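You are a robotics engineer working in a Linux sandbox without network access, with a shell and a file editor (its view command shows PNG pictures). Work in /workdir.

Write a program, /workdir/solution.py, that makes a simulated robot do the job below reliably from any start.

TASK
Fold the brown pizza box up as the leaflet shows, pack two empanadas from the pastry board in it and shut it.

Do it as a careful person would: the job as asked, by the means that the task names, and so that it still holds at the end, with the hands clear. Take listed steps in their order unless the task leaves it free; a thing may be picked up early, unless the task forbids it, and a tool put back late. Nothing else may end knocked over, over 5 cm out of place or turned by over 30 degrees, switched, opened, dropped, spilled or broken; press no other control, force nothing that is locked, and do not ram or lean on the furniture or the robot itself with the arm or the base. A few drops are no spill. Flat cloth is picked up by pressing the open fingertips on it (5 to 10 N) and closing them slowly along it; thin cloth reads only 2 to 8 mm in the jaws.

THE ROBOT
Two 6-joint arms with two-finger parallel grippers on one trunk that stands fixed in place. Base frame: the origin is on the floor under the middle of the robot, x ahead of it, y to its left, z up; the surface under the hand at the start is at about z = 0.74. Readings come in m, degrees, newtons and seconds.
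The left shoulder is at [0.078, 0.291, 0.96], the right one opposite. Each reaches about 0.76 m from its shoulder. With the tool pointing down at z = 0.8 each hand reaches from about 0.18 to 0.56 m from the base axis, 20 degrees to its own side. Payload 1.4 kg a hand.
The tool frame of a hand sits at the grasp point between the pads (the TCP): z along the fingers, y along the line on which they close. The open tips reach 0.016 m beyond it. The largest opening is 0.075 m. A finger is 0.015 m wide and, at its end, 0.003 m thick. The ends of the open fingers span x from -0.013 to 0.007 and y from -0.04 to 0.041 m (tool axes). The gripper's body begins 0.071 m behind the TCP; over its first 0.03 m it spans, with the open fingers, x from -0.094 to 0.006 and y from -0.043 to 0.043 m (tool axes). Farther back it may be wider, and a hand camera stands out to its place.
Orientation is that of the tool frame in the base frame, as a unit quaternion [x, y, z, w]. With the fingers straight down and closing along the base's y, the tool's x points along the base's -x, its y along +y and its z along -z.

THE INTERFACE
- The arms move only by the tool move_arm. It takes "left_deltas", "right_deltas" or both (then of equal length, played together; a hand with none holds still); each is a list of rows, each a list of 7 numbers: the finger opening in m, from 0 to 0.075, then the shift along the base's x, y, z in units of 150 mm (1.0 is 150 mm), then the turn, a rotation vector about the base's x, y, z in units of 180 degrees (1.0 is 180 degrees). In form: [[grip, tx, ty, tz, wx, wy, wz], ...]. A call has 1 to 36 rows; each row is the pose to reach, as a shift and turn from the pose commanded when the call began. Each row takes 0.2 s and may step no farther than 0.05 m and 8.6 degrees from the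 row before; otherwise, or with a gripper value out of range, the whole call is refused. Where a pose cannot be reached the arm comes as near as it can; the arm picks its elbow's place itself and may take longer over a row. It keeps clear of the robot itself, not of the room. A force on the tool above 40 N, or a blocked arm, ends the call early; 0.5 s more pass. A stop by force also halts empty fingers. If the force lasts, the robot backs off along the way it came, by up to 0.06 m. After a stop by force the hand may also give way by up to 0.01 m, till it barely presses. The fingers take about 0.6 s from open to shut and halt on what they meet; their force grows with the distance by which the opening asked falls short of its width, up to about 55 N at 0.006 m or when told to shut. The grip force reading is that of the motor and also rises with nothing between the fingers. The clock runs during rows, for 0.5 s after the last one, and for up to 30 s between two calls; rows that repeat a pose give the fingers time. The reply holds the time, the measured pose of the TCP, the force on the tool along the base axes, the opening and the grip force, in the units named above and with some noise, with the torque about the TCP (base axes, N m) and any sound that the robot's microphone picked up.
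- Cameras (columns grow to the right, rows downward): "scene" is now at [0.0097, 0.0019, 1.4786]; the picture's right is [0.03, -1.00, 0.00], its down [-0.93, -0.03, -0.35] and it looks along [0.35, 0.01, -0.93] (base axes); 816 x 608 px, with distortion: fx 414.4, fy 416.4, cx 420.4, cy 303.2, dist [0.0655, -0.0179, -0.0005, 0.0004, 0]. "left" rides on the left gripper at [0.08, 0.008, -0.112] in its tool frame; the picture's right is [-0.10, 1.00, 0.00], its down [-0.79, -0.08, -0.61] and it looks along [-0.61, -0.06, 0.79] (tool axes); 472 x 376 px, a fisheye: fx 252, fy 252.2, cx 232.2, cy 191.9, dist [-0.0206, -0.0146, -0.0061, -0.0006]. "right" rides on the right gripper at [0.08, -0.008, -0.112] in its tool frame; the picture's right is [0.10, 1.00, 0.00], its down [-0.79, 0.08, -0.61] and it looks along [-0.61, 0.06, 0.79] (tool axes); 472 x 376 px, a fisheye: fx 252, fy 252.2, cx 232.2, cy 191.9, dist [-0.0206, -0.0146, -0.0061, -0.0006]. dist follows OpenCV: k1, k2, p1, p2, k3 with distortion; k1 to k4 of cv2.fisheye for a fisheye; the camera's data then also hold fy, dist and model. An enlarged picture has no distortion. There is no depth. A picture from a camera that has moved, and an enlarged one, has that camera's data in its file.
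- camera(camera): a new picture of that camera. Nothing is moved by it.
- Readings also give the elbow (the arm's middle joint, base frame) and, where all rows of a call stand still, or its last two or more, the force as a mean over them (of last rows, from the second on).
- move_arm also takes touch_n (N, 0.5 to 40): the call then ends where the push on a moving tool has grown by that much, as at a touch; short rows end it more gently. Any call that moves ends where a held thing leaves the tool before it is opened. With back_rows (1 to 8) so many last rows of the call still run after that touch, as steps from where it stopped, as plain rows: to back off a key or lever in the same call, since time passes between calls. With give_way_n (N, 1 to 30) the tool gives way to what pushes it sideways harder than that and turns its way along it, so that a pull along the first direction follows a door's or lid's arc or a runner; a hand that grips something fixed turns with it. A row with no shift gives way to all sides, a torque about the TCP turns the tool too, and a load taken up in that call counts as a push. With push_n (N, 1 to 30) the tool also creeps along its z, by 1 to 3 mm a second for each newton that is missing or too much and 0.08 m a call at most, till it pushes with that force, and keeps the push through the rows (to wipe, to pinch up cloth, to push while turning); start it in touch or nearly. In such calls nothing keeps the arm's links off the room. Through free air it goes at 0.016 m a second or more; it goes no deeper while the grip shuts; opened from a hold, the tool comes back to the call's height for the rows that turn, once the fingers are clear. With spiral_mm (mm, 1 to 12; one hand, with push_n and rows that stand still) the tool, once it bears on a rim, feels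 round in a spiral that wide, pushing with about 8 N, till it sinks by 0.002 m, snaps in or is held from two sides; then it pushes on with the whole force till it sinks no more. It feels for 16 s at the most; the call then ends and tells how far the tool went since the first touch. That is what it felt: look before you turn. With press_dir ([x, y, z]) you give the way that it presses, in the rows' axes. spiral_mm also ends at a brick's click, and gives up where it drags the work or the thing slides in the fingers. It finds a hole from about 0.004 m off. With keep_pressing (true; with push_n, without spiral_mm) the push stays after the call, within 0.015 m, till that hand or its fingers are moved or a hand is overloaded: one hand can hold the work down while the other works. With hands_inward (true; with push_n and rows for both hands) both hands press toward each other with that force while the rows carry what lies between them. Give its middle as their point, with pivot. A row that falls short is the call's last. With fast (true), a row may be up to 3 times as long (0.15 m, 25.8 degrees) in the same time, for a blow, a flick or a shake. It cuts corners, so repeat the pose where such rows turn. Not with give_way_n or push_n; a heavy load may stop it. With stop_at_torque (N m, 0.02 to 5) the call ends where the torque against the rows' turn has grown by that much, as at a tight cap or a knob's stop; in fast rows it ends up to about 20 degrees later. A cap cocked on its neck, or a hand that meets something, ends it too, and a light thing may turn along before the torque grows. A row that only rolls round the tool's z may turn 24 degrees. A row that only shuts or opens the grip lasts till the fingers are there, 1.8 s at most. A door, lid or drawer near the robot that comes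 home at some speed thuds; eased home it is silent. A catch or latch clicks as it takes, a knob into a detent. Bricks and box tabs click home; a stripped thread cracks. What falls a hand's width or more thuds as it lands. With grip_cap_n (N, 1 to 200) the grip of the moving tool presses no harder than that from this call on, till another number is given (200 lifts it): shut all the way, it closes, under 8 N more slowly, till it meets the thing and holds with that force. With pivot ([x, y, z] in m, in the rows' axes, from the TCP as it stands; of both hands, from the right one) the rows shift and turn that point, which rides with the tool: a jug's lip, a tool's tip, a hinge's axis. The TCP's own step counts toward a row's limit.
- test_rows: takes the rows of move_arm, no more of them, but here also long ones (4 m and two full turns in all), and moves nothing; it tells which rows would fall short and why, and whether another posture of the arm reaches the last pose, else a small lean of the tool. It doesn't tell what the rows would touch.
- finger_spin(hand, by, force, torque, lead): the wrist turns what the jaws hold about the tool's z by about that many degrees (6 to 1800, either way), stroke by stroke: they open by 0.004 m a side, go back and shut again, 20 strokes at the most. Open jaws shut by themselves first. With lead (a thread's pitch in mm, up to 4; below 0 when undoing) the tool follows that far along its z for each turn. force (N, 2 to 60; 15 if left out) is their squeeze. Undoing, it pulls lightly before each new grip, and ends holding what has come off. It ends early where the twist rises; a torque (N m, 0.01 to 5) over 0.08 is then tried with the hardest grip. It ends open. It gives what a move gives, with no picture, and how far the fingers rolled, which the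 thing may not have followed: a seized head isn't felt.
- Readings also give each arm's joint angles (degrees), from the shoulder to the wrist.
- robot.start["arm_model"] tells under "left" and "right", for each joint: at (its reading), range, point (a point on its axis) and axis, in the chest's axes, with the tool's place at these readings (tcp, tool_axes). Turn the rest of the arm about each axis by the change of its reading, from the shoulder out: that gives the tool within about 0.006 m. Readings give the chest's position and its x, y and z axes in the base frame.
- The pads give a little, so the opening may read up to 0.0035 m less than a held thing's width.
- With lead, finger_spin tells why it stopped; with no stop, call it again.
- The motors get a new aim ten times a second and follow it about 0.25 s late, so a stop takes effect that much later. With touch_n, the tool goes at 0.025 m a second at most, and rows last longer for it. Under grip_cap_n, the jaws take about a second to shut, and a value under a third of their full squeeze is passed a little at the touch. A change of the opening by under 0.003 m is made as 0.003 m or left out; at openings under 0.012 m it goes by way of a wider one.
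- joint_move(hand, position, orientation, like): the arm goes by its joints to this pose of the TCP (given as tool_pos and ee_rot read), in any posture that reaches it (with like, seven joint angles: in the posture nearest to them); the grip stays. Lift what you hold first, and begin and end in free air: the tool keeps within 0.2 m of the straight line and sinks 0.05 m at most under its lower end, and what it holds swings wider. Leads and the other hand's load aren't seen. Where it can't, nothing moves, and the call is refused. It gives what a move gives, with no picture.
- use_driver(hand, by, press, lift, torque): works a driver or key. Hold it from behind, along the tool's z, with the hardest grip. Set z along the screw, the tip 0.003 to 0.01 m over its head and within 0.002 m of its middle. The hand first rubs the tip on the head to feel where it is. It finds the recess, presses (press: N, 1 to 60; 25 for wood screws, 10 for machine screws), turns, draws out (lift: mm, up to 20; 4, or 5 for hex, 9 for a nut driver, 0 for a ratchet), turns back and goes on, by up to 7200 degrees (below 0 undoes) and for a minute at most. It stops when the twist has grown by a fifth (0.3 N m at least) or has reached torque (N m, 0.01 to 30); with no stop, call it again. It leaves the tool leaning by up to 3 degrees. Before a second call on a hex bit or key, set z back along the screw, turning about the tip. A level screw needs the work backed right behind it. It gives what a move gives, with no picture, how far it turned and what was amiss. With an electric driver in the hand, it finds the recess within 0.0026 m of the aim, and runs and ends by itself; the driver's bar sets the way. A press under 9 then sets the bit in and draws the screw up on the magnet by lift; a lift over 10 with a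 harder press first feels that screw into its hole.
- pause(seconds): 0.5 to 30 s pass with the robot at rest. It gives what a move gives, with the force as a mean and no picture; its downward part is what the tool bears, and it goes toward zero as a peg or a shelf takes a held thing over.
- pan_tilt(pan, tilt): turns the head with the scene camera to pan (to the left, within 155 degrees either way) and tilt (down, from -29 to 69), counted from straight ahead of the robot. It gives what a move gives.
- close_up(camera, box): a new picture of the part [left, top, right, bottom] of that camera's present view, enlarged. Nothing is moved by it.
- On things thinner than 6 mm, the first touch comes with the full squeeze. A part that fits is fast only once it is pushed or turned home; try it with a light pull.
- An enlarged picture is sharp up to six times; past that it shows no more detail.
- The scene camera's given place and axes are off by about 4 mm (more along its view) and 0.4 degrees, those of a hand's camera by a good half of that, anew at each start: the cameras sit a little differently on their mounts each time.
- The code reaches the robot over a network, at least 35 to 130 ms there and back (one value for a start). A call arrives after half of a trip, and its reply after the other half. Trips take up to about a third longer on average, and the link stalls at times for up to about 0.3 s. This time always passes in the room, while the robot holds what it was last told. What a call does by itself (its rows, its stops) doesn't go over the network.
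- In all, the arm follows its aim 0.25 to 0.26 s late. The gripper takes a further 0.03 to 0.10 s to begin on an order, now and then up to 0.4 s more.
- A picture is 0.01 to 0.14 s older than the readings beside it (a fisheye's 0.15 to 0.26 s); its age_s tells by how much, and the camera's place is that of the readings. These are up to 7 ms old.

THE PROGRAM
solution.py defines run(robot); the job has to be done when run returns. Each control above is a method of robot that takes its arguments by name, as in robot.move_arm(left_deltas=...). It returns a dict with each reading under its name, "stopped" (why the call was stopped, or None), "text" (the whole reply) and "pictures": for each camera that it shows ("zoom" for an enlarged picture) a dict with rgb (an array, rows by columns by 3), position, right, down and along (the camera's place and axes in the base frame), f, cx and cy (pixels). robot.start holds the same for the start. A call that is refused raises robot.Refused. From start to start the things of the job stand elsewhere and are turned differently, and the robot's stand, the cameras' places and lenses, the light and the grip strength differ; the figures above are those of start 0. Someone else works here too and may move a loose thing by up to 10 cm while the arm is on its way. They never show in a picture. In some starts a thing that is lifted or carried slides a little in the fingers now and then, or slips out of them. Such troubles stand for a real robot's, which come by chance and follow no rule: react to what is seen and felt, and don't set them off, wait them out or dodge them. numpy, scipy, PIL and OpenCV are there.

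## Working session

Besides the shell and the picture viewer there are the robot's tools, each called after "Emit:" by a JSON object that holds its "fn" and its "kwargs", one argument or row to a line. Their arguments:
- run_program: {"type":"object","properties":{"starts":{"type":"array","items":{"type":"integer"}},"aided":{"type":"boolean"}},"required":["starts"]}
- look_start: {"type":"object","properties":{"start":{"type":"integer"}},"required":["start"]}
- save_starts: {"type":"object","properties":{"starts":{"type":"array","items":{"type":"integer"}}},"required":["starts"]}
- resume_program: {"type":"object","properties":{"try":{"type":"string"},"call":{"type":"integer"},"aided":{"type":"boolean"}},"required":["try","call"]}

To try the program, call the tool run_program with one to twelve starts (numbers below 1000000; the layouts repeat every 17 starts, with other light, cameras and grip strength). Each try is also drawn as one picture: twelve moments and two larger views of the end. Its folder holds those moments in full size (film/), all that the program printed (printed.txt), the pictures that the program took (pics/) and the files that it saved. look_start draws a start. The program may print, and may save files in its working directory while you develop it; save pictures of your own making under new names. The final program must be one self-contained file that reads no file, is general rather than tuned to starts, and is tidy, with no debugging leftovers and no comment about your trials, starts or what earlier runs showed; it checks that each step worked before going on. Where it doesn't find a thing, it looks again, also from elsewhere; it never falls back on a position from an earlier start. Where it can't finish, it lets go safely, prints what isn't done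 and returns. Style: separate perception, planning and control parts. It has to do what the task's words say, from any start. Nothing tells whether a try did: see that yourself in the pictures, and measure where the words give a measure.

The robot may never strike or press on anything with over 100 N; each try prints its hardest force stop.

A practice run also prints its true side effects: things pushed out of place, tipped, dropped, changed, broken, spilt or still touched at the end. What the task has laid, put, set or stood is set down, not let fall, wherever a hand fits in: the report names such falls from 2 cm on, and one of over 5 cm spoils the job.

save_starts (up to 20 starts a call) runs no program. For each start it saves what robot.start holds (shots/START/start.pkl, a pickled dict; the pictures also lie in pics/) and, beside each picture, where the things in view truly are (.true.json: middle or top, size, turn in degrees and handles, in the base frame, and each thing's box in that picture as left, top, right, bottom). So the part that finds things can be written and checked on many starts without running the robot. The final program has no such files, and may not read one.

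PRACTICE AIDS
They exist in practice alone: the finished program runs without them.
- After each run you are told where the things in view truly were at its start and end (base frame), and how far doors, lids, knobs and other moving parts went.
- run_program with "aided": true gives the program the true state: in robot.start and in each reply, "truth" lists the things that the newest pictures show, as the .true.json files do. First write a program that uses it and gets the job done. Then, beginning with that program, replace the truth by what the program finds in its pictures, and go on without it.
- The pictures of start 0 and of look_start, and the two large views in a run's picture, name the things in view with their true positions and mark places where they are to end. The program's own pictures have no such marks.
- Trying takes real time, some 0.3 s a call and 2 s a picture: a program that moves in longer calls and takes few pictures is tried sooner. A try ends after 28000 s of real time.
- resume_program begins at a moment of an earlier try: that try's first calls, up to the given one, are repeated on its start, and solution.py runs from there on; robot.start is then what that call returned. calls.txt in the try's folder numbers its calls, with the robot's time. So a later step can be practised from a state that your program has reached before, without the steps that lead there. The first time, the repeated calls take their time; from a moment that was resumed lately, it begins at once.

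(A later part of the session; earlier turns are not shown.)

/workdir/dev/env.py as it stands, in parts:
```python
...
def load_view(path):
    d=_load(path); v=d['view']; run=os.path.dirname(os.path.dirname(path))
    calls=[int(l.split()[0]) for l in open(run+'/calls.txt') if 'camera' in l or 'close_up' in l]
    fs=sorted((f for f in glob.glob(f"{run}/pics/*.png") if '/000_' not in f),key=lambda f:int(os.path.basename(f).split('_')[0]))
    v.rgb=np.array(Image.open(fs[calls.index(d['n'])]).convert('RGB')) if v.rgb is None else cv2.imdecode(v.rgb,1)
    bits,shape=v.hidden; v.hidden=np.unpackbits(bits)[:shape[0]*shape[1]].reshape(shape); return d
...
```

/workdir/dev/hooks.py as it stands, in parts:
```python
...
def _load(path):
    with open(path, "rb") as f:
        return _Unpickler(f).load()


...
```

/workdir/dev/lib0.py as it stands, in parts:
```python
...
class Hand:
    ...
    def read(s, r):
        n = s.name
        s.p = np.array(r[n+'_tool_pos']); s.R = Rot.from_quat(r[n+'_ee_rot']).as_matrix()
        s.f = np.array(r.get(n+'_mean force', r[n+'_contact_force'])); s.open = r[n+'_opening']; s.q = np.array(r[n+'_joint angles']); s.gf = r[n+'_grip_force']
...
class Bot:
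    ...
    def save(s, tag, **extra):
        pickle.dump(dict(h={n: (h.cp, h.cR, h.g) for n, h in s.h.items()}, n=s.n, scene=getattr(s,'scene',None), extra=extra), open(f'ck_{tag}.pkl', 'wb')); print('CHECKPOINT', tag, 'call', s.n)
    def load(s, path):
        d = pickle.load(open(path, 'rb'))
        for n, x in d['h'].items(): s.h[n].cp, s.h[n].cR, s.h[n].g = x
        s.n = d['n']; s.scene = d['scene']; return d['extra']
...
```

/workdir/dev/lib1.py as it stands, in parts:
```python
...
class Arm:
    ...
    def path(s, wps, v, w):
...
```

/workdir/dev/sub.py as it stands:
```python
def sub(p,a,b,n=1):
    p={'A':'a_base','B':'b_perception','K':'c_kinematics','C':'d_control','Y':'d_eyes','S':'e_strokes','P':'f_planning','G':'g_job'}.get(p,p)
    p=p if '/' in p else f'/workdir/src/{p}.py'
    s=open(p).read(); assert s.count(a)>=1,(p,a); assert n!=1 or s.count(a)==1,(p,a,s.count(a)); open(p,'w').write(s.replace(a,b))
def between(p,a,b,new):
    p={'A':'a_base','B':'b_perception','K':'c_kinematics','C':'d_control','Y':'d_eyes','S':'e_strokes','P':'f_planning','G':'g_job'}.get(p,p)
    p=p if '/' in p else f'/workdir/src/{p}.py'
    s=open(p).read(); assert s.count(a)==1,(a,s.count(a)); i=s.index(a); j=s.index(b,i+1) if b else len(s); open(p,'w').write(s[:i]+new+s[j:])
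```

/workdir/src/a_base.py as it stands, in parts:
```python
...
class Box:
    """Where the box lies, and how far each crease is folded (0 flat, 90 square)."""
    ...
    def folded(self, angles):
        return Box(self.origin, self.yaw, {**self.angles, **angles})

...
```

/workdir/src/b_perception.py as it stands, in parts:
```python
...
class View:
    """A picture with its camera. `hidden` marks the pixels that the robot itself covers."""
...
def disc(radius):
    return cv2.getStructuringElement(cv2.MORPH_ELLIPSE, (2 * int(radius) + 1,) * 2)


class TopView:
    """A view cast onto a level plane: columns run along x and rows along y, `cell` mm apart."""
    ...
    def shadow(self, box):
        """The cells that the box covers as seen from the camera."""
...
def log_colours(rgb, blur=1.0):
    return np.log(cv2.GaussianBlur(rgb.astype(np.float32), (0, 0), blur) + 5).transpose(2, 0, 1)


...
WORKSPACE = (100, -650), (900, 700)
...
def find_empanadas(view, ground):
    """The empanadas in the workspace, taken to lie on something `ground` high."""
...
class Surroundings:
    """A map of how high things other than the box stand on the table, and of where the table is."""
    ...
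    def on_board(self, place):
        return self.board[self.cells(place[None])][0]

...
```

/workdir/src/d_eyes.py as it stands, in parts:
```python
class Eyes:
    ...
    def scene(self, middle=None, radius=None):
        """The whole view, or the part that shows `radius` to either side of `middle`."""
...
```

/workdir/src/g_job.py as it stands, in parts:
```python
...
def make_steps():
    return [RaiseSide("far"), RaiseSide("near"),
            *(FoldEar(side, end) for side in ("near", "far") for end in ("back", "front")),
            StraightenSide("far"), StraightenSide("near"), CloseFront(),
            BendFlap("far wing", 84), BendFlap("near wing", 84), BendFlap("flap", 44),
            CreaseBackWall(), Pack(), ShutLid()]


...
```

```bash
cd /workdir; cut -c1-260 runs/096_start63/log.txt | head -32
```

```text
5 4s blank [327.7 177.9  -5.4] ((0.9955921779308128), (0.9924602684453228)) 249 [ 2.4 -2.8  1.8]
5 4s edges ((215.53383032311015), (514.6083060494122))
6 4s LOOK [328.2 178.2  -5.5]  err[-4.8 -4.8  0.5]
7 4s empanadas [(([ 384. , -241.5]), (754.0), 36), (([ 335., -162.]), (754.0), 26)] TRUE [(([ 339., -156.,  769.]), 23), (([ 386., -237.,  769.]), 35)]
7 4s relocation (Drag(left, 90, [ 0. 15.]), Drag(right, 270, [  0. -15.])) [370. 180.  25.] spare 1 serves 14 of 21
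7 4s cpu 42.2
12 44s LOOK [328.7 177.9  -5.4]  err[-4.3 -5.1  0.6]
16 49s    drag [370. 180.  25.] [372.4 184.6  29.8] -2 -3 |362,184,17
18 51s    drag [368.  176.1  20.9] [388.1 177.7  11.6] -5 -4 |340,174,13
20 54s    drag [353.  178.6  31.8] [355.  171.8  30.2] -2 -4 |314,153,29
29 66s lost ((0.9915663246995928), (0.7683282226817847)) [-61.1 -32.3   4.2]
31 66s LOOK [308.9 147.6  29.2]  err[-5.1 -5.4  0.2]
32 66s empanadas [(([ 384. , -241.5]), (754.0), 36), (([ 335., -162.]), (754.0), 26)] TRUE [(([ 339., -156.,  769.]), 23), (([ 386., -237.,  769.]), 35)]
37 71s sighting left 83 [ 0.1 -4.5  2.8] [-16.2 -18.   -0.9]
42 74s sighting left 110 [-0.1 -4.7  1.6] [-12.2  -9.6   3.2]
47 78s sighting left 115 [-1.1 -4.   2.4] [ -9.6 -14.8  -0.1]
52 82s sighting left 117 [-2.1 -4.2  2.3] [ -5.8 -15.4   0.1]
57 85s sighting left 157 [-1.2 -4.6  1.6] [ -8.1 -14.3  -4.2]
58 85s TEXT left hand would fall short: row 8, 9 (row 8: the arm would meet the robot's body; short by 0.006 m and 2.0 degrees; no clear posture reaches the last pose from here; it does with the tool turned by [-
58 85s SETBACK calibrate an arm left hand would fall short: row 8, 9 (row 8: the arm would meet the robot's body; short by 0.006 m and 2.0 degrees; no clear posture reaches the last pose from here; it does with the tool turned by [-7.0, 12.0, -5.0] degrees abo
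61 89s LOOK [308.9 147.6  29.2]  err[-5.1 -5.4  0.2]
62 89s empanadas [(([ 384. , -241.5]), (754.0), 36), (([ 335., -162.]), (754.0), 26)] TRUE [(([ 339., -156.,  769.]), 23), (([ 386., -237.,  769.]), 35)]
67 94s sighting left 79 [ 0.1 -4.4  2.7] [-16.1 -17.   -1.8]
72 97s sighting left 110 [-0.1 -4.7  2.3] [-13.6 -10.4   3.6]
77 101s sighting left 114 [-1.3 -3.8  2.4] [ -9.8 -14.8   0.4]
82 105s sighting left 115 [-2.1 -4.   2.3] [ -5.7 -14.9   0.8]
87 108s sighting left 156 [-1.4 -4.7  1.7] [ -7.8 -14.2  -4.1]
88 108s TEXT left hand would fall short: row 8, 9 (row 8: the arm would meet the robot's body; short by 0.005 m and 2.0 degrees; no clear posture reaches the last pose from here; it does with the tool turned by [-
88 108s SETBACK calibrate an arm left hand would fall short: row 8, 9 (row 8: the arm would meet the robot's body; short by 0.005 m and 2.0 degrees; no clear posture reaches the last pose from here; it does with the tool turned by [-7.0, 12.0, -5.0] degrees ab
91 112s LOOK [308.9 147.6  29.2]  err[-5.1 -5.4  0.2]
92 112s empanadas [(([ 384. , -241.5]), (754.0), 36), (([ 335., -162.]), (754.0), 26)] TRUE [(([ 339., -156.,  769.]), 23), (([ 386., -237.,  769.]), 35)]
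97 116s sighting left 82 [ 0.1 -4.5  2.7] [-16.2 -17.6  -1.1]
```

```bash
cd /workdir; grep -n "SHELF" src/*.py | head -3; sed -n '/^FINGER/,/^class Shape/p' src/c_kinematics.py | head -20; awk '$1>=880' runs/096_start61/log.txt | sed 's/  */ /g; s/F[BF]E=.*WT=[0-9]* TRUE.*WT=[0-9]*//' | cut -c1-230 | head -56; sed -n '56,58p' runs/096_start63/calls.txt | cut -c1-300
```

```text
src/c_kinematics.py:99:SHELF_FRONT, SHELF_LEVELS = 160.0, (790.0, 955.0)       # the shelf on the robot's trunk
src/c_kinematics.py:133:        beside = np.maximum(np.maximum(SHELF_LEVELS[0] - z, z - SHELF_LEVELS[1]), 0)
src/c_kinematics.py:134:        gaps = np.where(beside > 0, np.hypot(np.maximum(x - SHELF_FRONT, 0), beside), x - SHELF_FRONT)
FINGER = _finger()
PALM = _shell((-92, 4), (-43, 43), (-97, -66))
CAMERA = np.vstack([_shell((66, 102), (-20, 20), (-142, -106)), _shell((-10, 66), (-10, 10), (-146, -126))])
WIDEST = 75.0
SHELF_FRONT, SHELF_LEVELS = 160.0, (790.0, 955.0)       # the shelf on the robot's trunk


class Shape:
881 1184s RaiseLid l tip [-76.5 146.5 202.4] goal [-77 145 205] F [0 0 0] R4 o36 |391,96,-8
888 1196s LOOK [388.5 93.4 -8.2] BW:34/34 L:0/-0 err[-2.5 -2.6 -0.2]
888 1196s STEP pack two empanadas box [388.5 93.4 -8.2] BW=34  |391,96,-8
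888 1196s strokes (Fetch(right, 272, [ -5.2 -24.2]),)
891 1201s empanadas [(([ 248. , -201.2]), (740.0), 104)] TRUE [(([ 257., -207., 769.]), 95), (([ 348., -188., 769.]), 107)]
893 1203s Fetch r tip [ -94.2 -311.3 43.7] goal [ -97 -312 41] F [0 0 0] R4 o75 |391,96,-8
901 1208s Fetch r tip [-104.7 -315.4 14.7] goal [ -97 -312 5] F [0 0 0] R30 o75 |391,96,-8
902 1208s TEXT right hand would fall short: row 1, 2 (row 1: the arm would meet the robot's body; short by 0.006 m and 1.0 degrees; no clear posture reaches the last pose from here; it does with the tool turned by [
902 1208s SETBACK pack two empanadas right hand would fall short: row 1, 2 (row 1: the arm would meet the robot's body; short by 0.006 m and 1.0 degrees; no clear posture reaches the last pose from here; it does with the tool turn
903 1208s TEXT right hand would fall short: row 1, 2, 3 (row 1: the arm would meet the robot's body; short by 0.006 m and 1.0 degrees; another posture of the arm reaches the last pose)
904 1208s TEXT right hand would fall short: row 1, 2, 3 (row 1: the arm would meet the robot's body; short by 0.007 m and 1.0 degrees; another posture of the arm reaches the last pose)
909 1215s LOOK [388.5 94.1 -8.6] err[-2.5 -1.9 -0.6]
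910 1215s empanadas [(([ 343. , -191.5]), (754.0), 106), (([ 256. , -210.7]), (740.0), 94)] TRUE [(([ 257., -206., 769.]), 94), (([ 348., -188., 769.]), 106)]
910 1215s STEP pack two empanadas box [388.5 94.1 -8.6] BW=34  |391,96,-8
910 1215s strokes (Fetch(right, 274, [ -4.3 -24.4]),)
913 1220s empanadas [(([ 248. , -200.2]), (740.0), 104)] TRUE [(([ 257., -206., 769.]), 94), (([ 348., -188., 769.]), 106)]
915 1221s Fetch r tip [ -99.2 -317. 34.8] goal [ -95 -312 41] F [0 0 0] R4 o75 |391,96,-8
918 1222s TEXT right hand would fall short: row 2, 3, 4, 5 (row 2: the arm would meet the robot's body; short by 0.009 m and 0.0 degrees; no clear posture reaches the last pose from here; it does with the tool turne
918 1222s SETBACK pack two empanadas right hand would fall short: row 2, 3, 4, 5 (row 2: the arm would meet the robot's body; short by 0.009 m and 0.0 degrees; no clear posture reaches the last pose from here; it does with the too
923 1229s LOOK [388.5 94.1 -8.6] err[-2.5 -1.9 -0.6]
924 1229s empanadas [(([ 343. , -191.5]), (754.0), 106), (([ 256. , -210.7]), (740.0), 94)] TRUE [(([ 257., -206., 769.]), 94), (([ 348., -188., 769.]), 106)]
924 1229s STEP pack two empanadas box [388.5 94.1 -8.6] BW=34  |391,96,-8
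924 1229s strokes (Fetch(right, 274, [ -4.3 -24.4]),)
927 1233s empanadas [(([ 245.5, -181.7]), (740.0), 82)] TRUE [(([ 257., -206., 769.]), 94), (([ 348., -188., 769.]), 106)]
927 1233s SETBACK pack two empanadas the empanada is not where it was
932 1240s LOOK [388.5 94.1 -8.6] err[-2.5 -1.9 -0.6]
933 1240s empanadas [(([ 343. , -191.5]), (754.0), 106), (([ 256. , -210.7]), (740.0), 94)] TRUE [(([ 257., -206., 769.]), 94), (([ 348., -188., 769.]), 106)]
933 1240s STEP pack two empanadas box [388.5 94.1 -8.6] BW=34  |391,96,-8
933 1240s strokes (Fetch(right, 274, [ -3.8 -32.3]),)
936 1244s empanadas [(([ 249. , -180.7]), (740.0), 96)] TRUE [(([ 257., -206., 769.]), 94), (([ 348., -188., 769.]), 106)]
936 1244s SETBACK pack two empanadas the empanada is not where it was
941 1251s LOOK [388.5 94.1 -8.6] err[-2.5 -1.9 -0.6]
942 1251s empanadas [(([ 343. , -191.5]), (754.0), 106), (([ 256. , -210.7]), (740.0), 94)] TRUE [(([ 257., -206., 769.]), 94), (([ 348., -188., 769.]), 106)]
942 1251s STEP pack two empanadas box [388.5 94.1 -8.6] BW=34  |391,96,-8
942 1251s strokes (Fetch(right, 274, [ -5. -14.4]),)
945 1256s empanadas [(([ 249. , -204.7]), (740.0), 104)] TRUE [(([ 257., -206., 769.]), 94), (([ 348., -188., 769.]), 106)]
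947 1258s Fetch r tip [ -93.3 -316.4 40.6] goal [ -93 -316 41] F [0 0 0] R4 o75 |391,96,-8
948 1258s TEXT right hand would fall short: row 1, 2, 3, 4, 5 (row 1: the arm would meet the robot's body; short by 0.012 m and 0.0 degrees; no clear posture reaches the last pose from here; it does with the tool tu
948 1258s SETBACK pack two empanadas right hand would fall short: row 1, 2, 3, 4, 5 (row 1: the arm would meet the robot's body; short by 0.012 m and 0.0 degrees; no clear posture reaches the last pose from here; it does with the 
953 1265s LOOK [388.5 94.1 -8.6] err[-2.5 -1.9 -0.6]
954 1265s empanadas [(([ 343. , -191.5]), (754.0), 106), (([ 256. , -210.7]), (740.0), 94)] TRUE [(([ 257., -206., 769.]), 94), (([ 348., -188., 769.]), 106)]
954 1265s STEP pack two empanadas box [388.5 94.1 -8.6] BW=34  |391,96,-8
954 1265s strokes (Fetch(right, 274, [ -5. -14.4]),)
957 1270s empanadas [(([ 249. , -203.7]), (740.0), 104)] TRUE [(([ 257., -206., 769.]), 94), (([ 348., -188., 769.]), 106)]
959 1272s Fetch r tip [ -93.5 -315.9 41.4] goal [ -93 -315 41] F [0 0 0] R4 o75 |391,96,-8
960 1272s TEXT right hand would fall short: row 1, 2, 3, 4, 5 (row 1: the arm would meet the robot's body; short by 0.012 m and 0.0 degrees; no clear posture reaches the last pose from here; it does with the tool tu
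960 1272s SETBACK pack two empanadas right hand would fall short: row 1, 2, 3, 4, 5 (row 1: the arm would meet the robot's body; short by 0.012 m and 0.0 degrees; no clear posture reaches the last pose from here; it does with the 
965 1279s LOOK [388.5 94.1 -8.6] err[-2.5 -1.9 -0.6]
966 1279s empanadas [(([ 343. , -191.5]), (754.0), 106), (([ 256. , -210.7]), (740.0), 94)] TRUE [(([ 257., -206., 769.]), 94), (([ 348., -188., 769.]), 106)]
966 1279s STEP pack two empanadas box [388.5 94.1 -8.6] BW=34  |391,96,-8
966 1279s strokes (Fetch(right, 274, [ -5. -14.4]),)
969 1284s empanadas [(([ 249. , -203.7]), (740.0), 104)] TRUE [(([ 257., -206., 769.]), 94), (([ 348., -188., 769.]), 106)]
971 1286s Fetch r tip [ -93.9 -316.2 41.1] goal [ -93 -315 41] F [0 0 0] R4 o75 |391,96,-8
972 1286s TEXT right hand would fall short: row 1, 2, 3, 4, 5 (row 1: the arm would meet the robot's body; short by 0.012 m and 0.0 degrees; no clear posture reaches the last pose from here; it does with the tool tu
972 1286s SETBACK pack two empanadas right hand would fall short: row 1, 2, 3, 4, 5 (row 1: the arm would meet the robot's body; short by 0.012 m and 0.0 degrees; no clear posture reaches the last pose from here; it does with the 
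977 1293s LOOK [388.5 94.1 -8.6] err[-2.5 -1.9 -0.6]
56 85.4 s move_arm
57 85.5 s camera
58 85.6 s test_rows
```

```bash
cd /workdir; sed -n '/^class Carrying/,/^class LidPush/p' src/e_strokes.py; sed -n '/^class Pack/,/^class ShutLid/p' src/g_job.py
```

```text
class Carrying(Stroke):
    """Holds an empanada by its long sides. The lean is toward the camera's side, and to the left of that."""

    CARRY = 68

    def __init__(self, hand, box, camera, lean, cost, **details):
        super().__init__(hand, box, camera, turn(Z, camera)[:2, :2] @ lean, cost, **details)
        self.grasp = lean
        self.tips_up = 3 + 23 * abs(cos_sin(lean[1])[1])


class Place(Carrying):
    """Sets the empanada down along the box, at `spot`."""

    def over(self, up, opening, rows=0):
        return self.at((*self.spot, CARD + self.tips_up + up), opening, rows=rows)

    def hover(self):
        return self.over(self.CARRY - CARD, SHUT)

    def keys(self):
        return [self.over(self.CARRY, 56), self.over(0, 56)]

    def run(self, bot):
        if not self.go(bot, self.over(5, SHUT), speed=80):
            raise Setback("the empanada slipped")
        bot.settle(self.hand)
        self.go(bot, self.over(0, SHUT, 2), self.over(0, 56, 5))
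        self.go(bot, self.over(self.CARRY, 56), speed=80, cap=NO_CAP)


class Fetch(Carrying):
    """Takes an empanada gently and carries it to where `place` begins; its bearing counts in the room."""

    at_food = True
    WAIST = 39      # fingers that are closer than this have slid up the empanada

    def around(self, up, opening, rows=0):
        axes = leaning(self.lean) @ turn(Z, self.camera - 180) @ DOWN
        return Aim(np.r_[self.empanada.middle, self.empanada.foot + self.tips_up + up] - axes @ TIP, axes, opening,
                   rows=rows)

    def lifted(self):
        return self.around(self.box.origin[2] + self.CARRY - self.empanada.foot, SHUT)

    def keys(self):
        start, end = self.lifted(), self.place.hover()
        rotation = to_rotvec(end.axes @ start.axes.T)
        return [self.around(65, WIDEST), self.around(0, WIDEST),
                *(Aim(start.tcp + t * (end.tcp - start.tcp), from_rotvec(t * rotation) @ start.axes, 44)
                  for t in (0, 0.2, 0.4, 0.6, 0.8)), *self.place.keys()]

    def aim_at(self, empanada):
        self.empanada, self.camera = empanada, self.camera + wrap(2 * (empanada.yaw - self.camera)) / 2
        self.lean = turn(Z, self.camera)[:2, :2] @ self.grasp

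    def holds(self, bot, least=28):
        arm = bot.arms[self.hand]
        return arm.aim.opening == SHUT and least < arm.opening < 62

    def run(self, bot):
        self.go(bot, self.around(36, WIDEST))
        bot.settle(self.hand)
        self.go(bot, self.around(0, WIDEST), speed=80)
        bot.settle(self.hand, 2)
        self.go(bot, self.around(0, SHUT, 12), cap=3)
        if not self.holds(bot, self.WAIST):
            self.let_go(bot)
            raise Setback("the empanada is not well in the fingers")
        for aim, speed, least in ((self.lifted(), 80, self.WAIST), (self.place.hover(), 120, 28)):
            if not (self.go(bot, aim, speed=speed, cap=4) and self.holds(bot, least)):
                raise Setback("the empanada slipped")

    def put_back(self, bot):
        if self.go(bot, self.lifted(), self.around(1, SHUT), speed=100):
            self.let_go(bot)

    def let_go(self, bot):
        self.go(bot, self.around(0, WIDEST, 4), self.around(65, WIDEST))


class Rake(Fetch):
    """Draws an empanada that lies too far off by `way` toward the camera's side, with two fingers behind it."""

    place = None

    def behind(self, drawn, up):
        aim = self.around(up, 36)
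        return replace(aim, tcp=aim.tcp + (drawn - 46) * np.r_[cos_sin(self.camera), 0])

    def keys(self):
        return [self.behind(0, 65), self.behind(0, 2), self.behind(self.way + 20, 2), self.behind(self.way, 4),
                self.behind(self.way, 65)]

    def aim_at(self, empanada):
        self.empanada = empanada

    def run(self, bot):
        self.go(bot, self.behind(0, 20))
        bot.settle(self.hand, 2)
        self.go(bot, *self.keys()[1:], speed=50)


class LidPush(Stroke):
class Pack(Step):
    """The first empanada goes to the box's far half, and the second one beside it."""

    what, tries = "pack two empanadas", 10
    GRASPS = tuple(itertools.product((24, 14, 32, 4), (0, -6, 6)))
    loose, inside = (), ()      # the empanadas that are still to be moved, and those in the box with their u

    def done(self, job):
        return sum(bool(np.all(np.abs(job.box.local([*e.middle, 0])[:2]) < (58, 30))) for e in job.empanadas) >= 2

    def teams(self, box, grasps=((24, 0), (32, 0))):
        def places(empanada):
            u = -32 if any(u > 0 for e, u in self.inside if e is not empanada) else 32
            return [Place("right", box, camera, grasp, i / 2 + abs(grasp[0] - 24) / 15 + abs(grasp[1]) / 5, spot=(u, 5))
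                    for i, camera in enumerate((270, 90)) for grasp in grasps]

        fetches = [Fetch("right", box, camera, place.grasp, place.cost + 7 * i, empanada=e, place=place)
                   for i, e in enumerate(self.loose) for camera in (e.yaw + 180, e.yaw) for place in places(e)]
        return [(fetches or places(None),)]

    def choose(self, job):
        """An empanada that lies in the box but in the way of a second one is put right first."""
        box = job.box
        if len(job.empanadas) < 2:
            job.search_empanadas()
        self.inside = [(e, box.local([*e.middle, 0])[0]) for e in job.empanadas if box.holds(e.middle)]
        settled = [e for e, u in self.inside if 18 < abs(u) < 58 and abs(box.local([*e.middle, 0])[1]) < 30
                   and abs(wrap(2 * (e.yaw - box.yaw - 90))) < 40]
        shoulder = job.bot.arms["right"].chain.base[:2]
        self.loose = sorted((e for e in job.empanadas if e not in settled),
                            key=lambda e: (not box.holds(e.middle), norm(e.middle - shoulder)))
        if not self.loose:
            raise Setback("no empanada is seen")
        return (job.planner.choose([list(map(self.weigh, team)) for team in self.teams(box, self.GRASPS)])
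                or job.planner.choose([(self.weigh(self.rakes(job, self.loose[0], shoulder)),)]))

    @staticmethod
    def rakes(job, empanada, shoulder):
        toward, table = shoulder - empanada.middle, job.planner.surroundings
        ways = [way for way in (70, 50, 30) if norm(toward) > 430 + way
                and (way == 30 or table.on_board(empanada.middle + (way + 30) * toward / norm(toward)))]
        return [Rake("right", job.box, np.degrees(atan2(toward[1], toward[0])), (lean, 0), i + lean / 10,
                     empanada=empanada, way=way) for i, way in enumerate(ways) for lean in (18, 26, 33, 39, 45)]

    def perform(self, job, fetch):
        job.travel("right", fetch.hover())
        fetch.aim_at(job.eyes.empanada_under("right", fetch.empanada))
        try:
            fetch.run(job.bot)
            if fetch.place:
                fetch.place.box = job.glance("right", loaded=True)
                fetch.place.run(job.bot)
        except Setback:
            if fetch.holds(job.bot):
                fetch.put_back(job.bot)
            raise
        job.park("right")
        job.look(whole=True)


class ShutLid(Step):
```

```bash
cd /workdir; ls runs/096_start61/pics | sed -n '1,400p' | grep png | tail -42 | head -12; cat src/d_eyes.py | sed -n '/def table/,$p'; sed -n '/^class Surroundings/,$p' src/b_perception.py
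```

```text
668_zoom.png
671_left.png
691_zoom.png
694_left.png
711_zoom.png
714_left.png
736_zoom.png
739_left.png
764_zoom.png
765_zoom.png
766_scene.png
769_right.png
    def table(self, box):
        """The empanadas, and the map of all that stands around the box."""
        view = self.scene()
        note_view(self, "whole", view, box, {}, {})
        found = find_empanadas(view, box.origin[2] + BOARD_HEIGHT)
        surroundings = Surroundings(view, box, found, *self.table_edges)
        return self.empanadas(view, box, surroundings, found), surroundings

    def empanadas(self, view, box, surroundings, found=None):
        """The empanadas in a view, each at the height of what it lies on."""
        table = box.origin[2]
        found = found or find_empanadas(view, table + BOARD_HEIGHT)
        for empanada in found:
            if not surroundings.on_board(empanada.middle):
                foot = table + CARD * box.holds(empanada.middle)
                empanada.middle += (empanada.middle - view.origin[:2]) * (empanada.foot - foot) / (view.origin[2] - foot)
                empanada.foot = foot
        note_food(found)
        return found

    def empanada_under(self, hand, empanada):
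        view = self.hand(hand)
        note_view(self, "pick", view, None, empanada, {})
        match = EmpanadaMatch(view, empanada.foot, empanada.middle)
        found = match.best
        note_food([found])
        if not match.convincing() or norm(found.middle - empanada.middle) > 26 or abs(wrap(2 * (found.yaw - empanada.yaw))) > 56:
            raise Setback("the empanada is not where it was")
        return found
class Surroundings:
    """A map of how high things other than the box stand on the table, and of where the table is."""

    CELL = 4
    LEAN = 4.0      # a standing leaflet rises at most so many mm for each mm behind its foot

    def __init__(self, view, box, empanadas, nearest, leftmost):
        self.table, self.nearest, self.leftmost = box.origin[2], nearest, leftmost
        top = TopView(view, self.table, *WORKSPACE, self.CELL)
        self.low, self.size = top.low, np.array(top.seen.shape)
        (red, green, _), card = log_colours(top.rgb), top.shadow(box)
        on_card = (card > 0) & top.seen
        around = (cv2.dilate(card, disc(10)) > cv2.dilate(card, disc(3))) & top.seen
        light, redness = ((np.median(a[around]) + np.median(a[on_card])) / 2 for a in (green, red - green))
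        pale = (green > light) & (red - green < min(redness, np.median((red - green)[on_card]) + 0.08))
        standing_out = cv2.morphologyEx(np.where(top.seen, green, 9).astype(np.float32), cv2.MORPH_TOPHAT, disc(14)) > 0.6
        things = ((pale | standing_out) & top.seen & (cv2.dilate(card, disc(2)) == 0)
                  & (top.xy[..., 0] > nearest + 8) & (top.xy[..., 1] < leftmost))
        things = cv2.morphologyEx(things.astype(np.uint8), cv2.MORPH_OPEN, disc(1))
        count, labels = cv2.connectedComponents(things)
        self.heights, (self.food, self.board) = np.zeros(labels.shape, np.float32), np.zeros((2, *labels.shape), bool)
        for label in range(1, count):
            blob = (labels == label).astype(np.uint8)
            area, hull = blob.sum() * self.CELL ** 2, blob.copy()
            cv2.fillConvexPoly(hull, cv2.convexHull(cv2.findNonZero(blob)), 1)
            food = any(hull[self.cells(e.middle[None])] for e in empanadas)
            if area > 40000 or (blob[:, -1].sum() > 20 and not food):
                behind_foot = np.cumsum(np.maximum.accumulate(blob, 1), 1) * self.CELL
                self.heights = np.maximum(self.heights, np.minimum(behind_foot * self.LEAN, 285), dtype=np.float32)
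            elif area > 12000 or food:
                self.food |= hull > 0
                self.board |= (hull > 0) & (area > 12000)
            elif area > 400:
                self.heights = np.maximum(self.heights, blob * np.float32(110))
        self._padded = {}

    def padded(self, margin, at_food):
        if (margin, at_food) not in self._padded:
            heights = np.maximum(self.heights, self.food * np.float32(0 if at_food else BOARD_HEIGHT + EMPANADA_HEIGHT))
            self._padded[margin, at_food] = cv2.dilate(heights, disc(np.ceil(margin / self.CELL)))
        return self._padded[margin, at_food]

    def cells(self, points):
        index = np.round((points[:, :2] - self.low) / self.CELL).astype(int)[:, ::-1]
        return tuple(np.clip(index, 0, self.size - 1).T)

    def clear_of(self, points, margin, at_food=False):
        heights = self.padded(margin, at_food)[self.cells(points)]
        return not np.any((heights > 0) & (points[:, 2] - self.table < heights + margin / 2))

    def on_board(self, place):
        return self.board[self.cells(place[None])][0]

    def on_table(self, points, margin):
        """Whether those of the points that lie at the table's height have the table under them."""
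        low = points[points[:, 2] < self.table + 4]
        return bool(np.all((low[:, 0] > self.nearest + margin) & (low[:, 1] < self.leftmost - margin)))
```

```bash
cd /workdir; ls runs/096_start61/pics | grep png | awk -F_ '$1>=830 && $1<=945' | tr '\n' ' '; python3 - <<'E'
from PIL import Image
import glob
fs=[f for f in sorted(glob.glob('/workdir/runs/096_start61/pics/*.png'))]
def pick(lo,name): return [f for f in fs if int(f.split('/')[-1].split('_')[0])>=lo and int(f.split('/')[-1].split('_')[0])<1000 and name in f][0]
a=Image.open(pick(905,'scene')); b=Image.open(pick(888,'right')); c=Image.open(pick(924,'right'))
W=Image.new('RGB',(816+472,752)); W.paste(a,(0,0)); W.paste(b,(816,0)); W.paste(c,(816,376)); W.save('/tmp/a.png')
E
```

```text
850_zoom.png 853_left.png 871_zoom.png 874_left.png 889_zoom.png 892_left.png 910_zoom.png 913_right.png 918_left.png 941_zoom.png 944_right.png 
```

View /tmp/a.png

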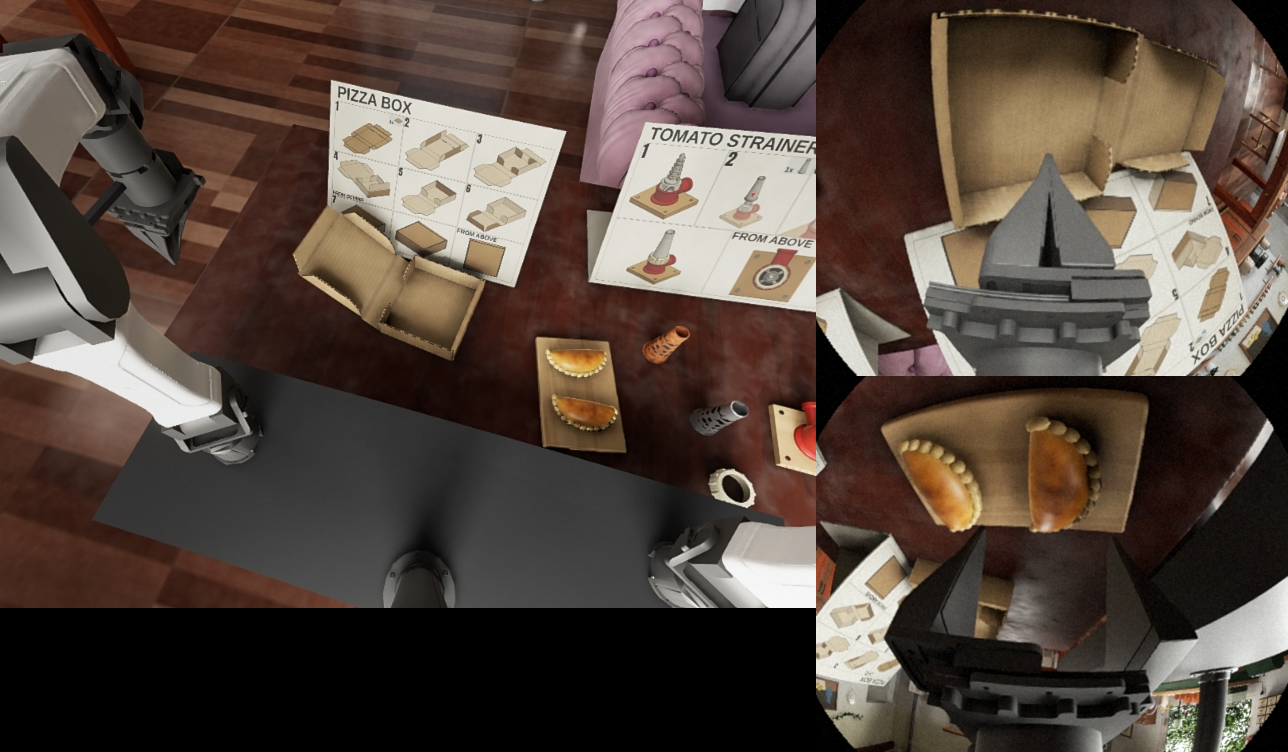

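```bash
cd /workdir; cat dev/env.py | head -60; sed -n '90,200p' dev/hooks.py | grep -n "def \|ck_" ; ls runs/096_start61 | tr '\n' ' '; cat runs/096_start61/pics/$(ls runs/096_start61/pics | grep scene.json | tail -1) | head -c 600
```

```text
import sys,os,pickle,json,time,numpy as np
sys.path.insert(0,'/workdir/dev'); import build
os.makedirs('/tmp/env',exist_ok=True); os.chdir('/tmp/env')
exec(compile(build.dev(dict(views=False)),'solution.py','exec'))
def start_of(st): return pickle.load(open(f'/workdir/shots/{st}/start.pkl','rb'))
class Free:
    def clear_of(s,*a): return True
    def on_table(s,*a): return True
def all_needs():
    needs,angles=[],{}
    for step in make_steps():
        needs+=[(step.what[:26]+f' {i}',step.teams,{**angles,**stage}) for i,stage in enumerate(step.stages)]
        angles={**angles,**step.result}
    return needs
def why(P,stroke,spare):
    arm,keys=P.arms[stroke.hand],stroke.keys(); out=[]
    aims=[stroke.hover(),*keys] if type(stroke).hover is not Stroke.hover else keys
    for i,aim in enumerate(aims):
        q=arm.chain.joints(aim.tcp,aim.axes); qp=arm.pushing(q,aim.wrench)
        for tag,qq,m in (('q',q,4+2*spare),('qp',qp,2+2*spare)):
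            room=np.degrees(np.minimum(qq-arm.chain.limits[:,0],arm.chain.limits[:,1]-qq))
            if room.min()<m: out.append(f'k{i}:{tag}j{room.argmin()}={room.min():.0f}')
        sh=Shape(arm.chain.linkage(q),aim.opening); sp=Shape(arm.chain.linkage(qp),aim.opening)
        if min(sh.shelf_gap,sp.shelf_gap)<8*spare: out.append(f'k{i}:shelf={min(sh.shelf_gap,sp.shelf_gap):.0f}')
        if not P.surroundings.clear_of(sh.hand,8+6*spare,stroke.at_food): out.append(f'k{i}:things')
        if not P.surroundings.on_table(sh.hand,5*spare): out.append(f'k{i}:offtable')
        b=aim.box or stroke.box
        if b.distance(sh.above_tips,stroke.touches)<0.8:
            out.append(f'k{i}:card '+','.join(f'{n}={b.distance(sh.above_tips,[m for m in PANELS if m!=n]):.1f}' for n in PANELS if n not in stroke.touches and b.distance(sh.above_tips,[m for m in PANELS if m!=n])<0.8))
    return out
def explain(P,teams,spare,n=3):
    for team in teams:
        ok=[]
        for role in team:
            role=sorted(role,key=lambda s:s.cost); good=[s for s in role if P.shapes(s,spare)]; ok.append(good)
            print('    role',type(role[0]).__name__,role[0].hand,len(good),'of',len(role))
            if not good:
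                for s in role[:n]: print('       ',s,why(P,s,spare))
        if len(ok)==2 and all(ok):
            res=[]
            for a in ok[0][:8]:
                for b in ok[1][:8]:
                    f,s=P.shapes(a,spare),P.shapes(b,spare)
                    g=[round(min(p.gap(q) for p,q in zip(x,y))) for x,y in itertools.zip_longest(f,s,fillvalue=s[-1])]; res.append((min(g),g,a,b))
            print('       best gap',max(res,key=lambda r:r[0]))
import glob
from PIL import Image, ImageDraw
def load_view(path):
    d=_load(path); v=d['view']; run=os.path.dirname(os.path.dirname(path))
    calls=[int(l.split()[0]) for l in open(run+'/calls.txt') if 'camera' in l or 'close_up' in l]
    fs=sorted((f for f in glob.glob(f"{run}/pics/*.png") if '/000_' not in f),key=lambda f:int(os.path.basename(f).split('_')[0]))
    v.rgb=np.array(Image.open(fs[calls.index(d['n'])]).convert('RGB')) if v.rgb is None else cv2.imdecode(v.rgb,1)
    bits,shape=v.hidden; v.hidden=np.unpackbits(bits)[:shape[0]*shape[1]].reshape(shape); return d
def views(pattern,tag=''):
    for p in sorted(glob.glob(f'/workdir/runs/{pattern}/views/*.pkl')):
        d=_load(p)
        if d['tag'].startswith(tag): d=load_view(p); d['path']=p; d['name']=p.split('/')[3][4:]+':'+str(d['n']); yield d
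def bright(rgb):
    a=rgb.astype(float); g=min(2.5,max(1,235/np.percentile(a,99))); return (255*np.clip(a*g/255,0,1)**0.85).astype('u1')
def overlay(view,box,colour=(0,255,0),img=None,k=1):
2:def _load(path):
11:def note_step(job, step):
15:        _dump((job, {k: v for k, v in _S.items() if k not in ("robot", "job")}), f"ck_{_S['n']}.pkl")
20:def note_look(job, tag, box, watch):
30:def note_view(eyes, tag, view, box, watch=None, guess=None):
39:def note_tuck(stroke):
45:def note_food(found):
54:def _dev_relocate(self):
56:        _dump((self, {k: v for k, v in _S.items() if k not in ("robot", "job")}), f"ck_{_S['n']}.pkl")
65:def run(robot):
calls.txt film film.png log.txt pics printed.txt solution.py {"position": [0.0166, 0.0169, 1.4861], "right": [0.2603, -0.9655, 0.0], "down": [-0.8529, -0.23, -0.4687], "along": [0.4525, 0.122, -0.8834], "f": 417.6, "cx": 420.4, "cy": 303.2, "fy": 419.6, "dist": [0.0655, -0.0179, -0.0005, 0.0004, 0], "model": "radial", "age_s": 0.021}
```

```bash
cd /workdir; sed -n '/^class View/,/def project/p' src/b_perception.py | head -30; sed -n '/^def log_colours/,/^def /p' src/b_perception.py | head -8; cat > /tmp/t.py <<'E'
exec(open('/workdir/dev/env.py').read())
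def pic_view(png):
    d=json.load(open(png[:-4]+'.json')); d['rgb']=np.array(Image.open(png).convert('RGB')); return d
f=[f for f in sorted(glob.glob('/workdir/runs/096_start61/pics/*scene.png'),key=lambda f:int(os.path.basename(f).split('_')[0]))][-1]
d=pic_view(f); rgb=d['rgb']
r,g,b=log_colours(rgb)
for name,(x,y) in dict(board_far=(545,345),board_mid=(548,385),board_near=(560,440),board_near2=(610,443),table1=(510,400),table2=(650,400),table3=(480,380),table4=(640,470),shelf=(560,480),card=(440,310),lid=(350,290),gloss=(550,290)).items():
    print(name,g[y-2:y+3,x-2:x+3].mean().round(2),(r-g)[y-2:y+3,x-2:x+3].mean().round(2))
E
python3 /tmp/t.py
```

```text
class View:
    """A picture with its camera. `hidden` marks the pixels that the robot itself covers."""

    card_tan = None     # how tan the card looks to this camera, if that is known

    def __init__(self, picture):
        self.rgb = np.asarray(picture["rgb"])
        self.origin = 1000 * np.array(picture["position"], float)
        self.axes = Rotation.from_matrix([picture[k] for k in ("right", "down", "along")]).as_matrix()
        self.focal = np.array([picture["f"], picture.get("fy", picture["f"])], float)
        self.centre = np.array([picture["cx"], picture["cy"]], float)
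        self.fisheye = picture.get("model") == "fisheye"
        self.dist = picture.get("dist")
        self.hidden = np.zeros(self.rgb.shape[:2], np.uint8)

    def moved(self, rotation, shift):
        """The same picture with the camera's pose put through a rigid motion."""
        view = copy.copy(self)
        view.origin, view.axes = rotation @ self.origin + shift, self.axes @ rotation.T
        return view

    def project(self, points):
def log_colours(rgb, blur=1.0):
    return np.log(cv2.GaussianBlur(rgb.astype(np.float32), (0, 0), blur) + 5).transpose(2, 0, 1)


def tan(rgb):
board_far 4.98 0.2
board_mid 4.82 0.24
board_near 4.52 0.25
board_near2 4.36 0.27
table1 2.84 0.76
table2 3.44 0.46
table3 2.85 0.67
table4 3.02 0.44
shelf 4.14 0.01
card 4.92 0.18
lid 4.18 0.25
gloss 3.6 0.75
```

```bash
cd /workdir; python3 - <<'E'
exec(open('/workdir/dev/sub.py').read())
sub('B','''        around = (cv2.dilate(card, disc(10)) > cv2.dilate(card, disc(3))) & top.seen
        light, redness = ((np.median(a[around]) + np.median(a[on_card])) / 2 for a in (green, red - green))
''','''        bare = (cv2.dilate(card, disc(10)) > cv2.dilate(card, disc(3))) & top.seen & (top.xy[..., 0] > nearest)
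        bare &= green <= np.median(green[bare & (green <= np.median(green[on_card]))]) + 0.5
        light, redness = ((np.median(a[bare]) + np.median(a[on_card])) / 2 for a in (green, red - green))
''')
E
cat > /tmp/t.py <<'E'
exec(open('/workdir/dev/env.py').read())
import re
def pic_view(png):
    d=json.load(open(png[:-4]+'.json')); d['rgb']=np.array(Image.open(png).convert('RGB')); return View(d)
tiles=[]
def show(v,box,edges,name):
    found=find_empanadas(v,754); S=Surroundings(v,box,found,*edges)
    top=TopView(v,740,*WORKSPACE,4); img=top.rgb.copy().astype(float)
    img[S.heights>0]=img[S.heights>0]*.5+(120,0,0); img[S.food]=img[S.food]*.6+(0,0,100); img[S.board]=img[S.board]*.7+(0,70,0)
    im=Image.fromarray(img.clip(0,255).astype('u1')); ImageDraw.Draw(im).text((2,2),name+str([int(S.on_board(e.middle)) for e in found])); tiles.append(im)
f=sorted(glob.glob('/workdir/runs/096_start61/pics/*scene.png'),key=lambda f:int(os.path.basename(f).split('_')[0]))
ang={}
for st in make_steps()[:-2]: ang.update(st.result)
box=Box((388.5,94.1,740),-8.6).folded({**ang,'back wall':34})
ed=[tuple(map(float,re.findall(r'\((-?[\d.]+)\)',l))) for l in open('/workdir/runs/096_start61/log.txt') if ' edges ' in l][0]
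show(pic_view(f[-4]),box,ed,'61')
n=0
for r in ('084_start51','084_start53','084_start55','084_start56','084_start57','084_start59'):
    ps=[p for p in sorted(glob.glob(f'/workdir/runs/{r}/views/*.pkl')) if _load(p)['tag']=='whole']
    ed=[tuple(map(float,re.findall(r'\((-?[\d.]+)\)',l))) for l in open(f'/workdir/runs/{r}/log.txt') if ' edges ' in l][0]
    for p in (ps[0],ps[-3]):
        try: d=load_view(p)
        except Exception as e: print(p,e); continue
        show(d['view'],d['box'],ed,r[-2:])
w,h=tiles[0].size; W=Image.new('RGB',(w*5,h*3))
for i,t in enumerate(tiles[:15]): W.paste(t,(i%5*w,i//5*h))
W.save('/tmp/a.png'); print(W.size)
E
python3 /tmp/t.py
```

```text
(1000, 1014)
```

View /tmp/a.png

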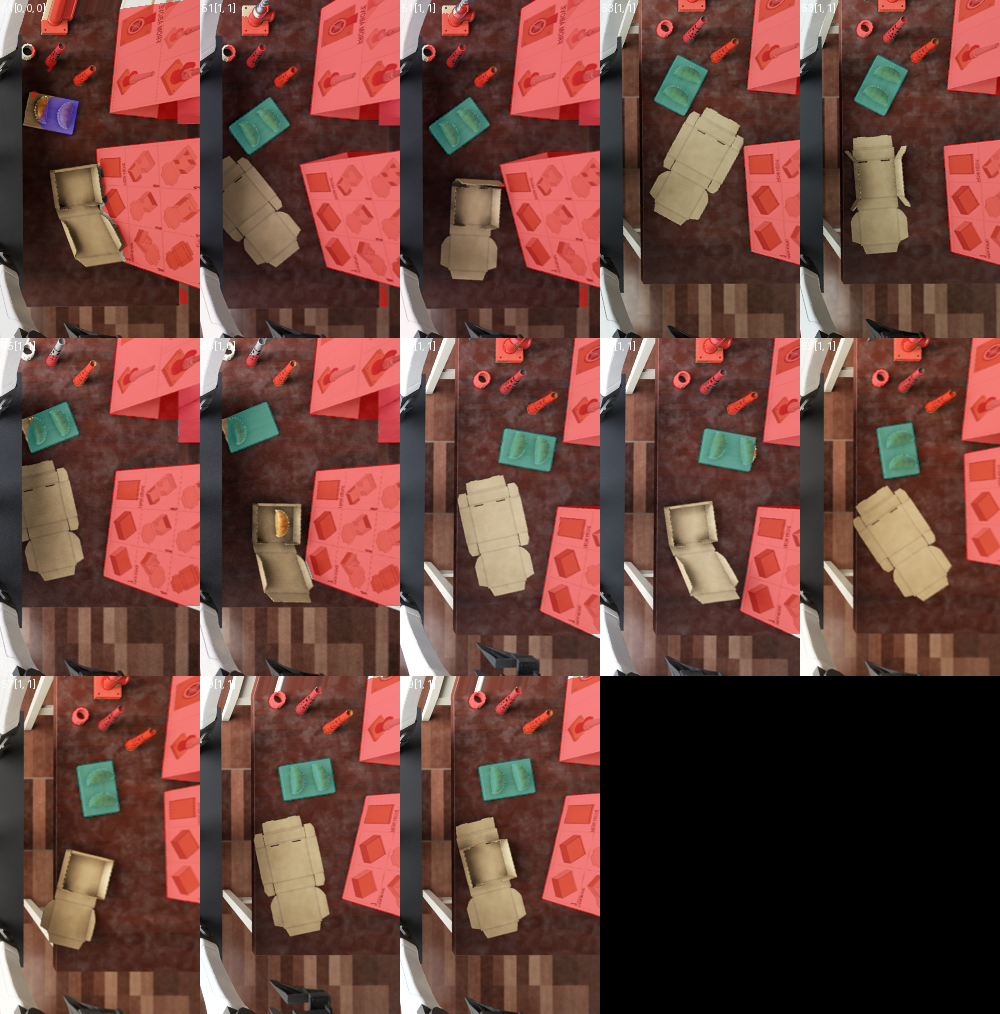

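```bash
cd /workdir; cat > /tmp/t2.py <<'E'
src=open('/tmp/t.py').read()
exec(src[:src.index('show(pic_view(f[-4])')])
print(ed)
v=pic_view(f[-4]); top=TopView(v,740,*WORKSPACE,4)
(red, green, _), card = log_colours(top.rgb), top.shadow(box)
on_card=(card>0)&top.seen
bare = (cv2.dilate(card, disc(10)) > cv2.dilate(card, disc(3))) & top.seen & (top.xy[..., 0] > ed[0])
print(np.percentile(green[bare],[10,25,50,75,90]),np.percentile(green[on_card],[10,50,90]))
np.set_printoptions(precision=2)
print(np.percentile((red-green)[bare],[10,25,50,75,90]),np.percentile((red-green)[on_card],[10,50,90]))
for y in (-150,-190,-240):
    i=np.argmin(abs(top.xy[:,0,1]-y)); js=[np.argmin(abs(top.xy[0,:,0]-x)) for x in range(210,400,16)]
    print(y,green[i,js],(red-green)[i,js])
print([(e.middle,e.yaw) for e in find_empanadas(v,754)])
E
python3 /tmp/t2.py
```

```text
(213.2107734660571, 565.8089974236507)
[2.9 3.3 3.6 4.8 5.1] [4.3 4.9 5. ]
[0.03 0.16 0.48 0.6  0.66] [0.15 0.19 0.24]
-150 [4.3  4.42 4.45 4.43 4.55 4.76 4.85 4.86 4.98 5.25 4.68 4.82] [0.29 0.29 0.28 0.27 0.27 0.25 0.23 0.22 0.17 0.15 0.32 0.22]
-190 [4.44 4.32 4.44 4.77 4.47 4.44 4.62 4.59 5.18 5.11 4.63 4.52] [0.26 0.26 0.25 0.37 0.58 0.35 0.27 0.25 0.17 0.29 0.52 0.3 ]
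-240 [4.13 4.24 3.69 4.25 4.38 4.45 4.63 4.87 4.88 4.91 5.07 4.93] [0.28 0.28 0.33 0.53 0.6  0.4  0.26 0.23 0.23 0.21 0.18 0.25]
[(array([ 343. , -190.5]), 106), (array([ 252.5, -205.5]), 94), (array([ 231.5, -159.5]), 190)]
```

```bash
cd /workdir; sed -n '/^BOARD_HEIGHT/,/^def table_edges\|^def find_table\|^class Surroundings/p' src/b_perception.py | head -90; grep -h " empanadas \[" runs/09[6]*/log.txt runs/084*/log.txt | sed 's/TRUE.*//' | awk '{print gsub(/\(\(\[/,"")}' | sort | uniq -c
```

```text
     46 1
    257 2
```

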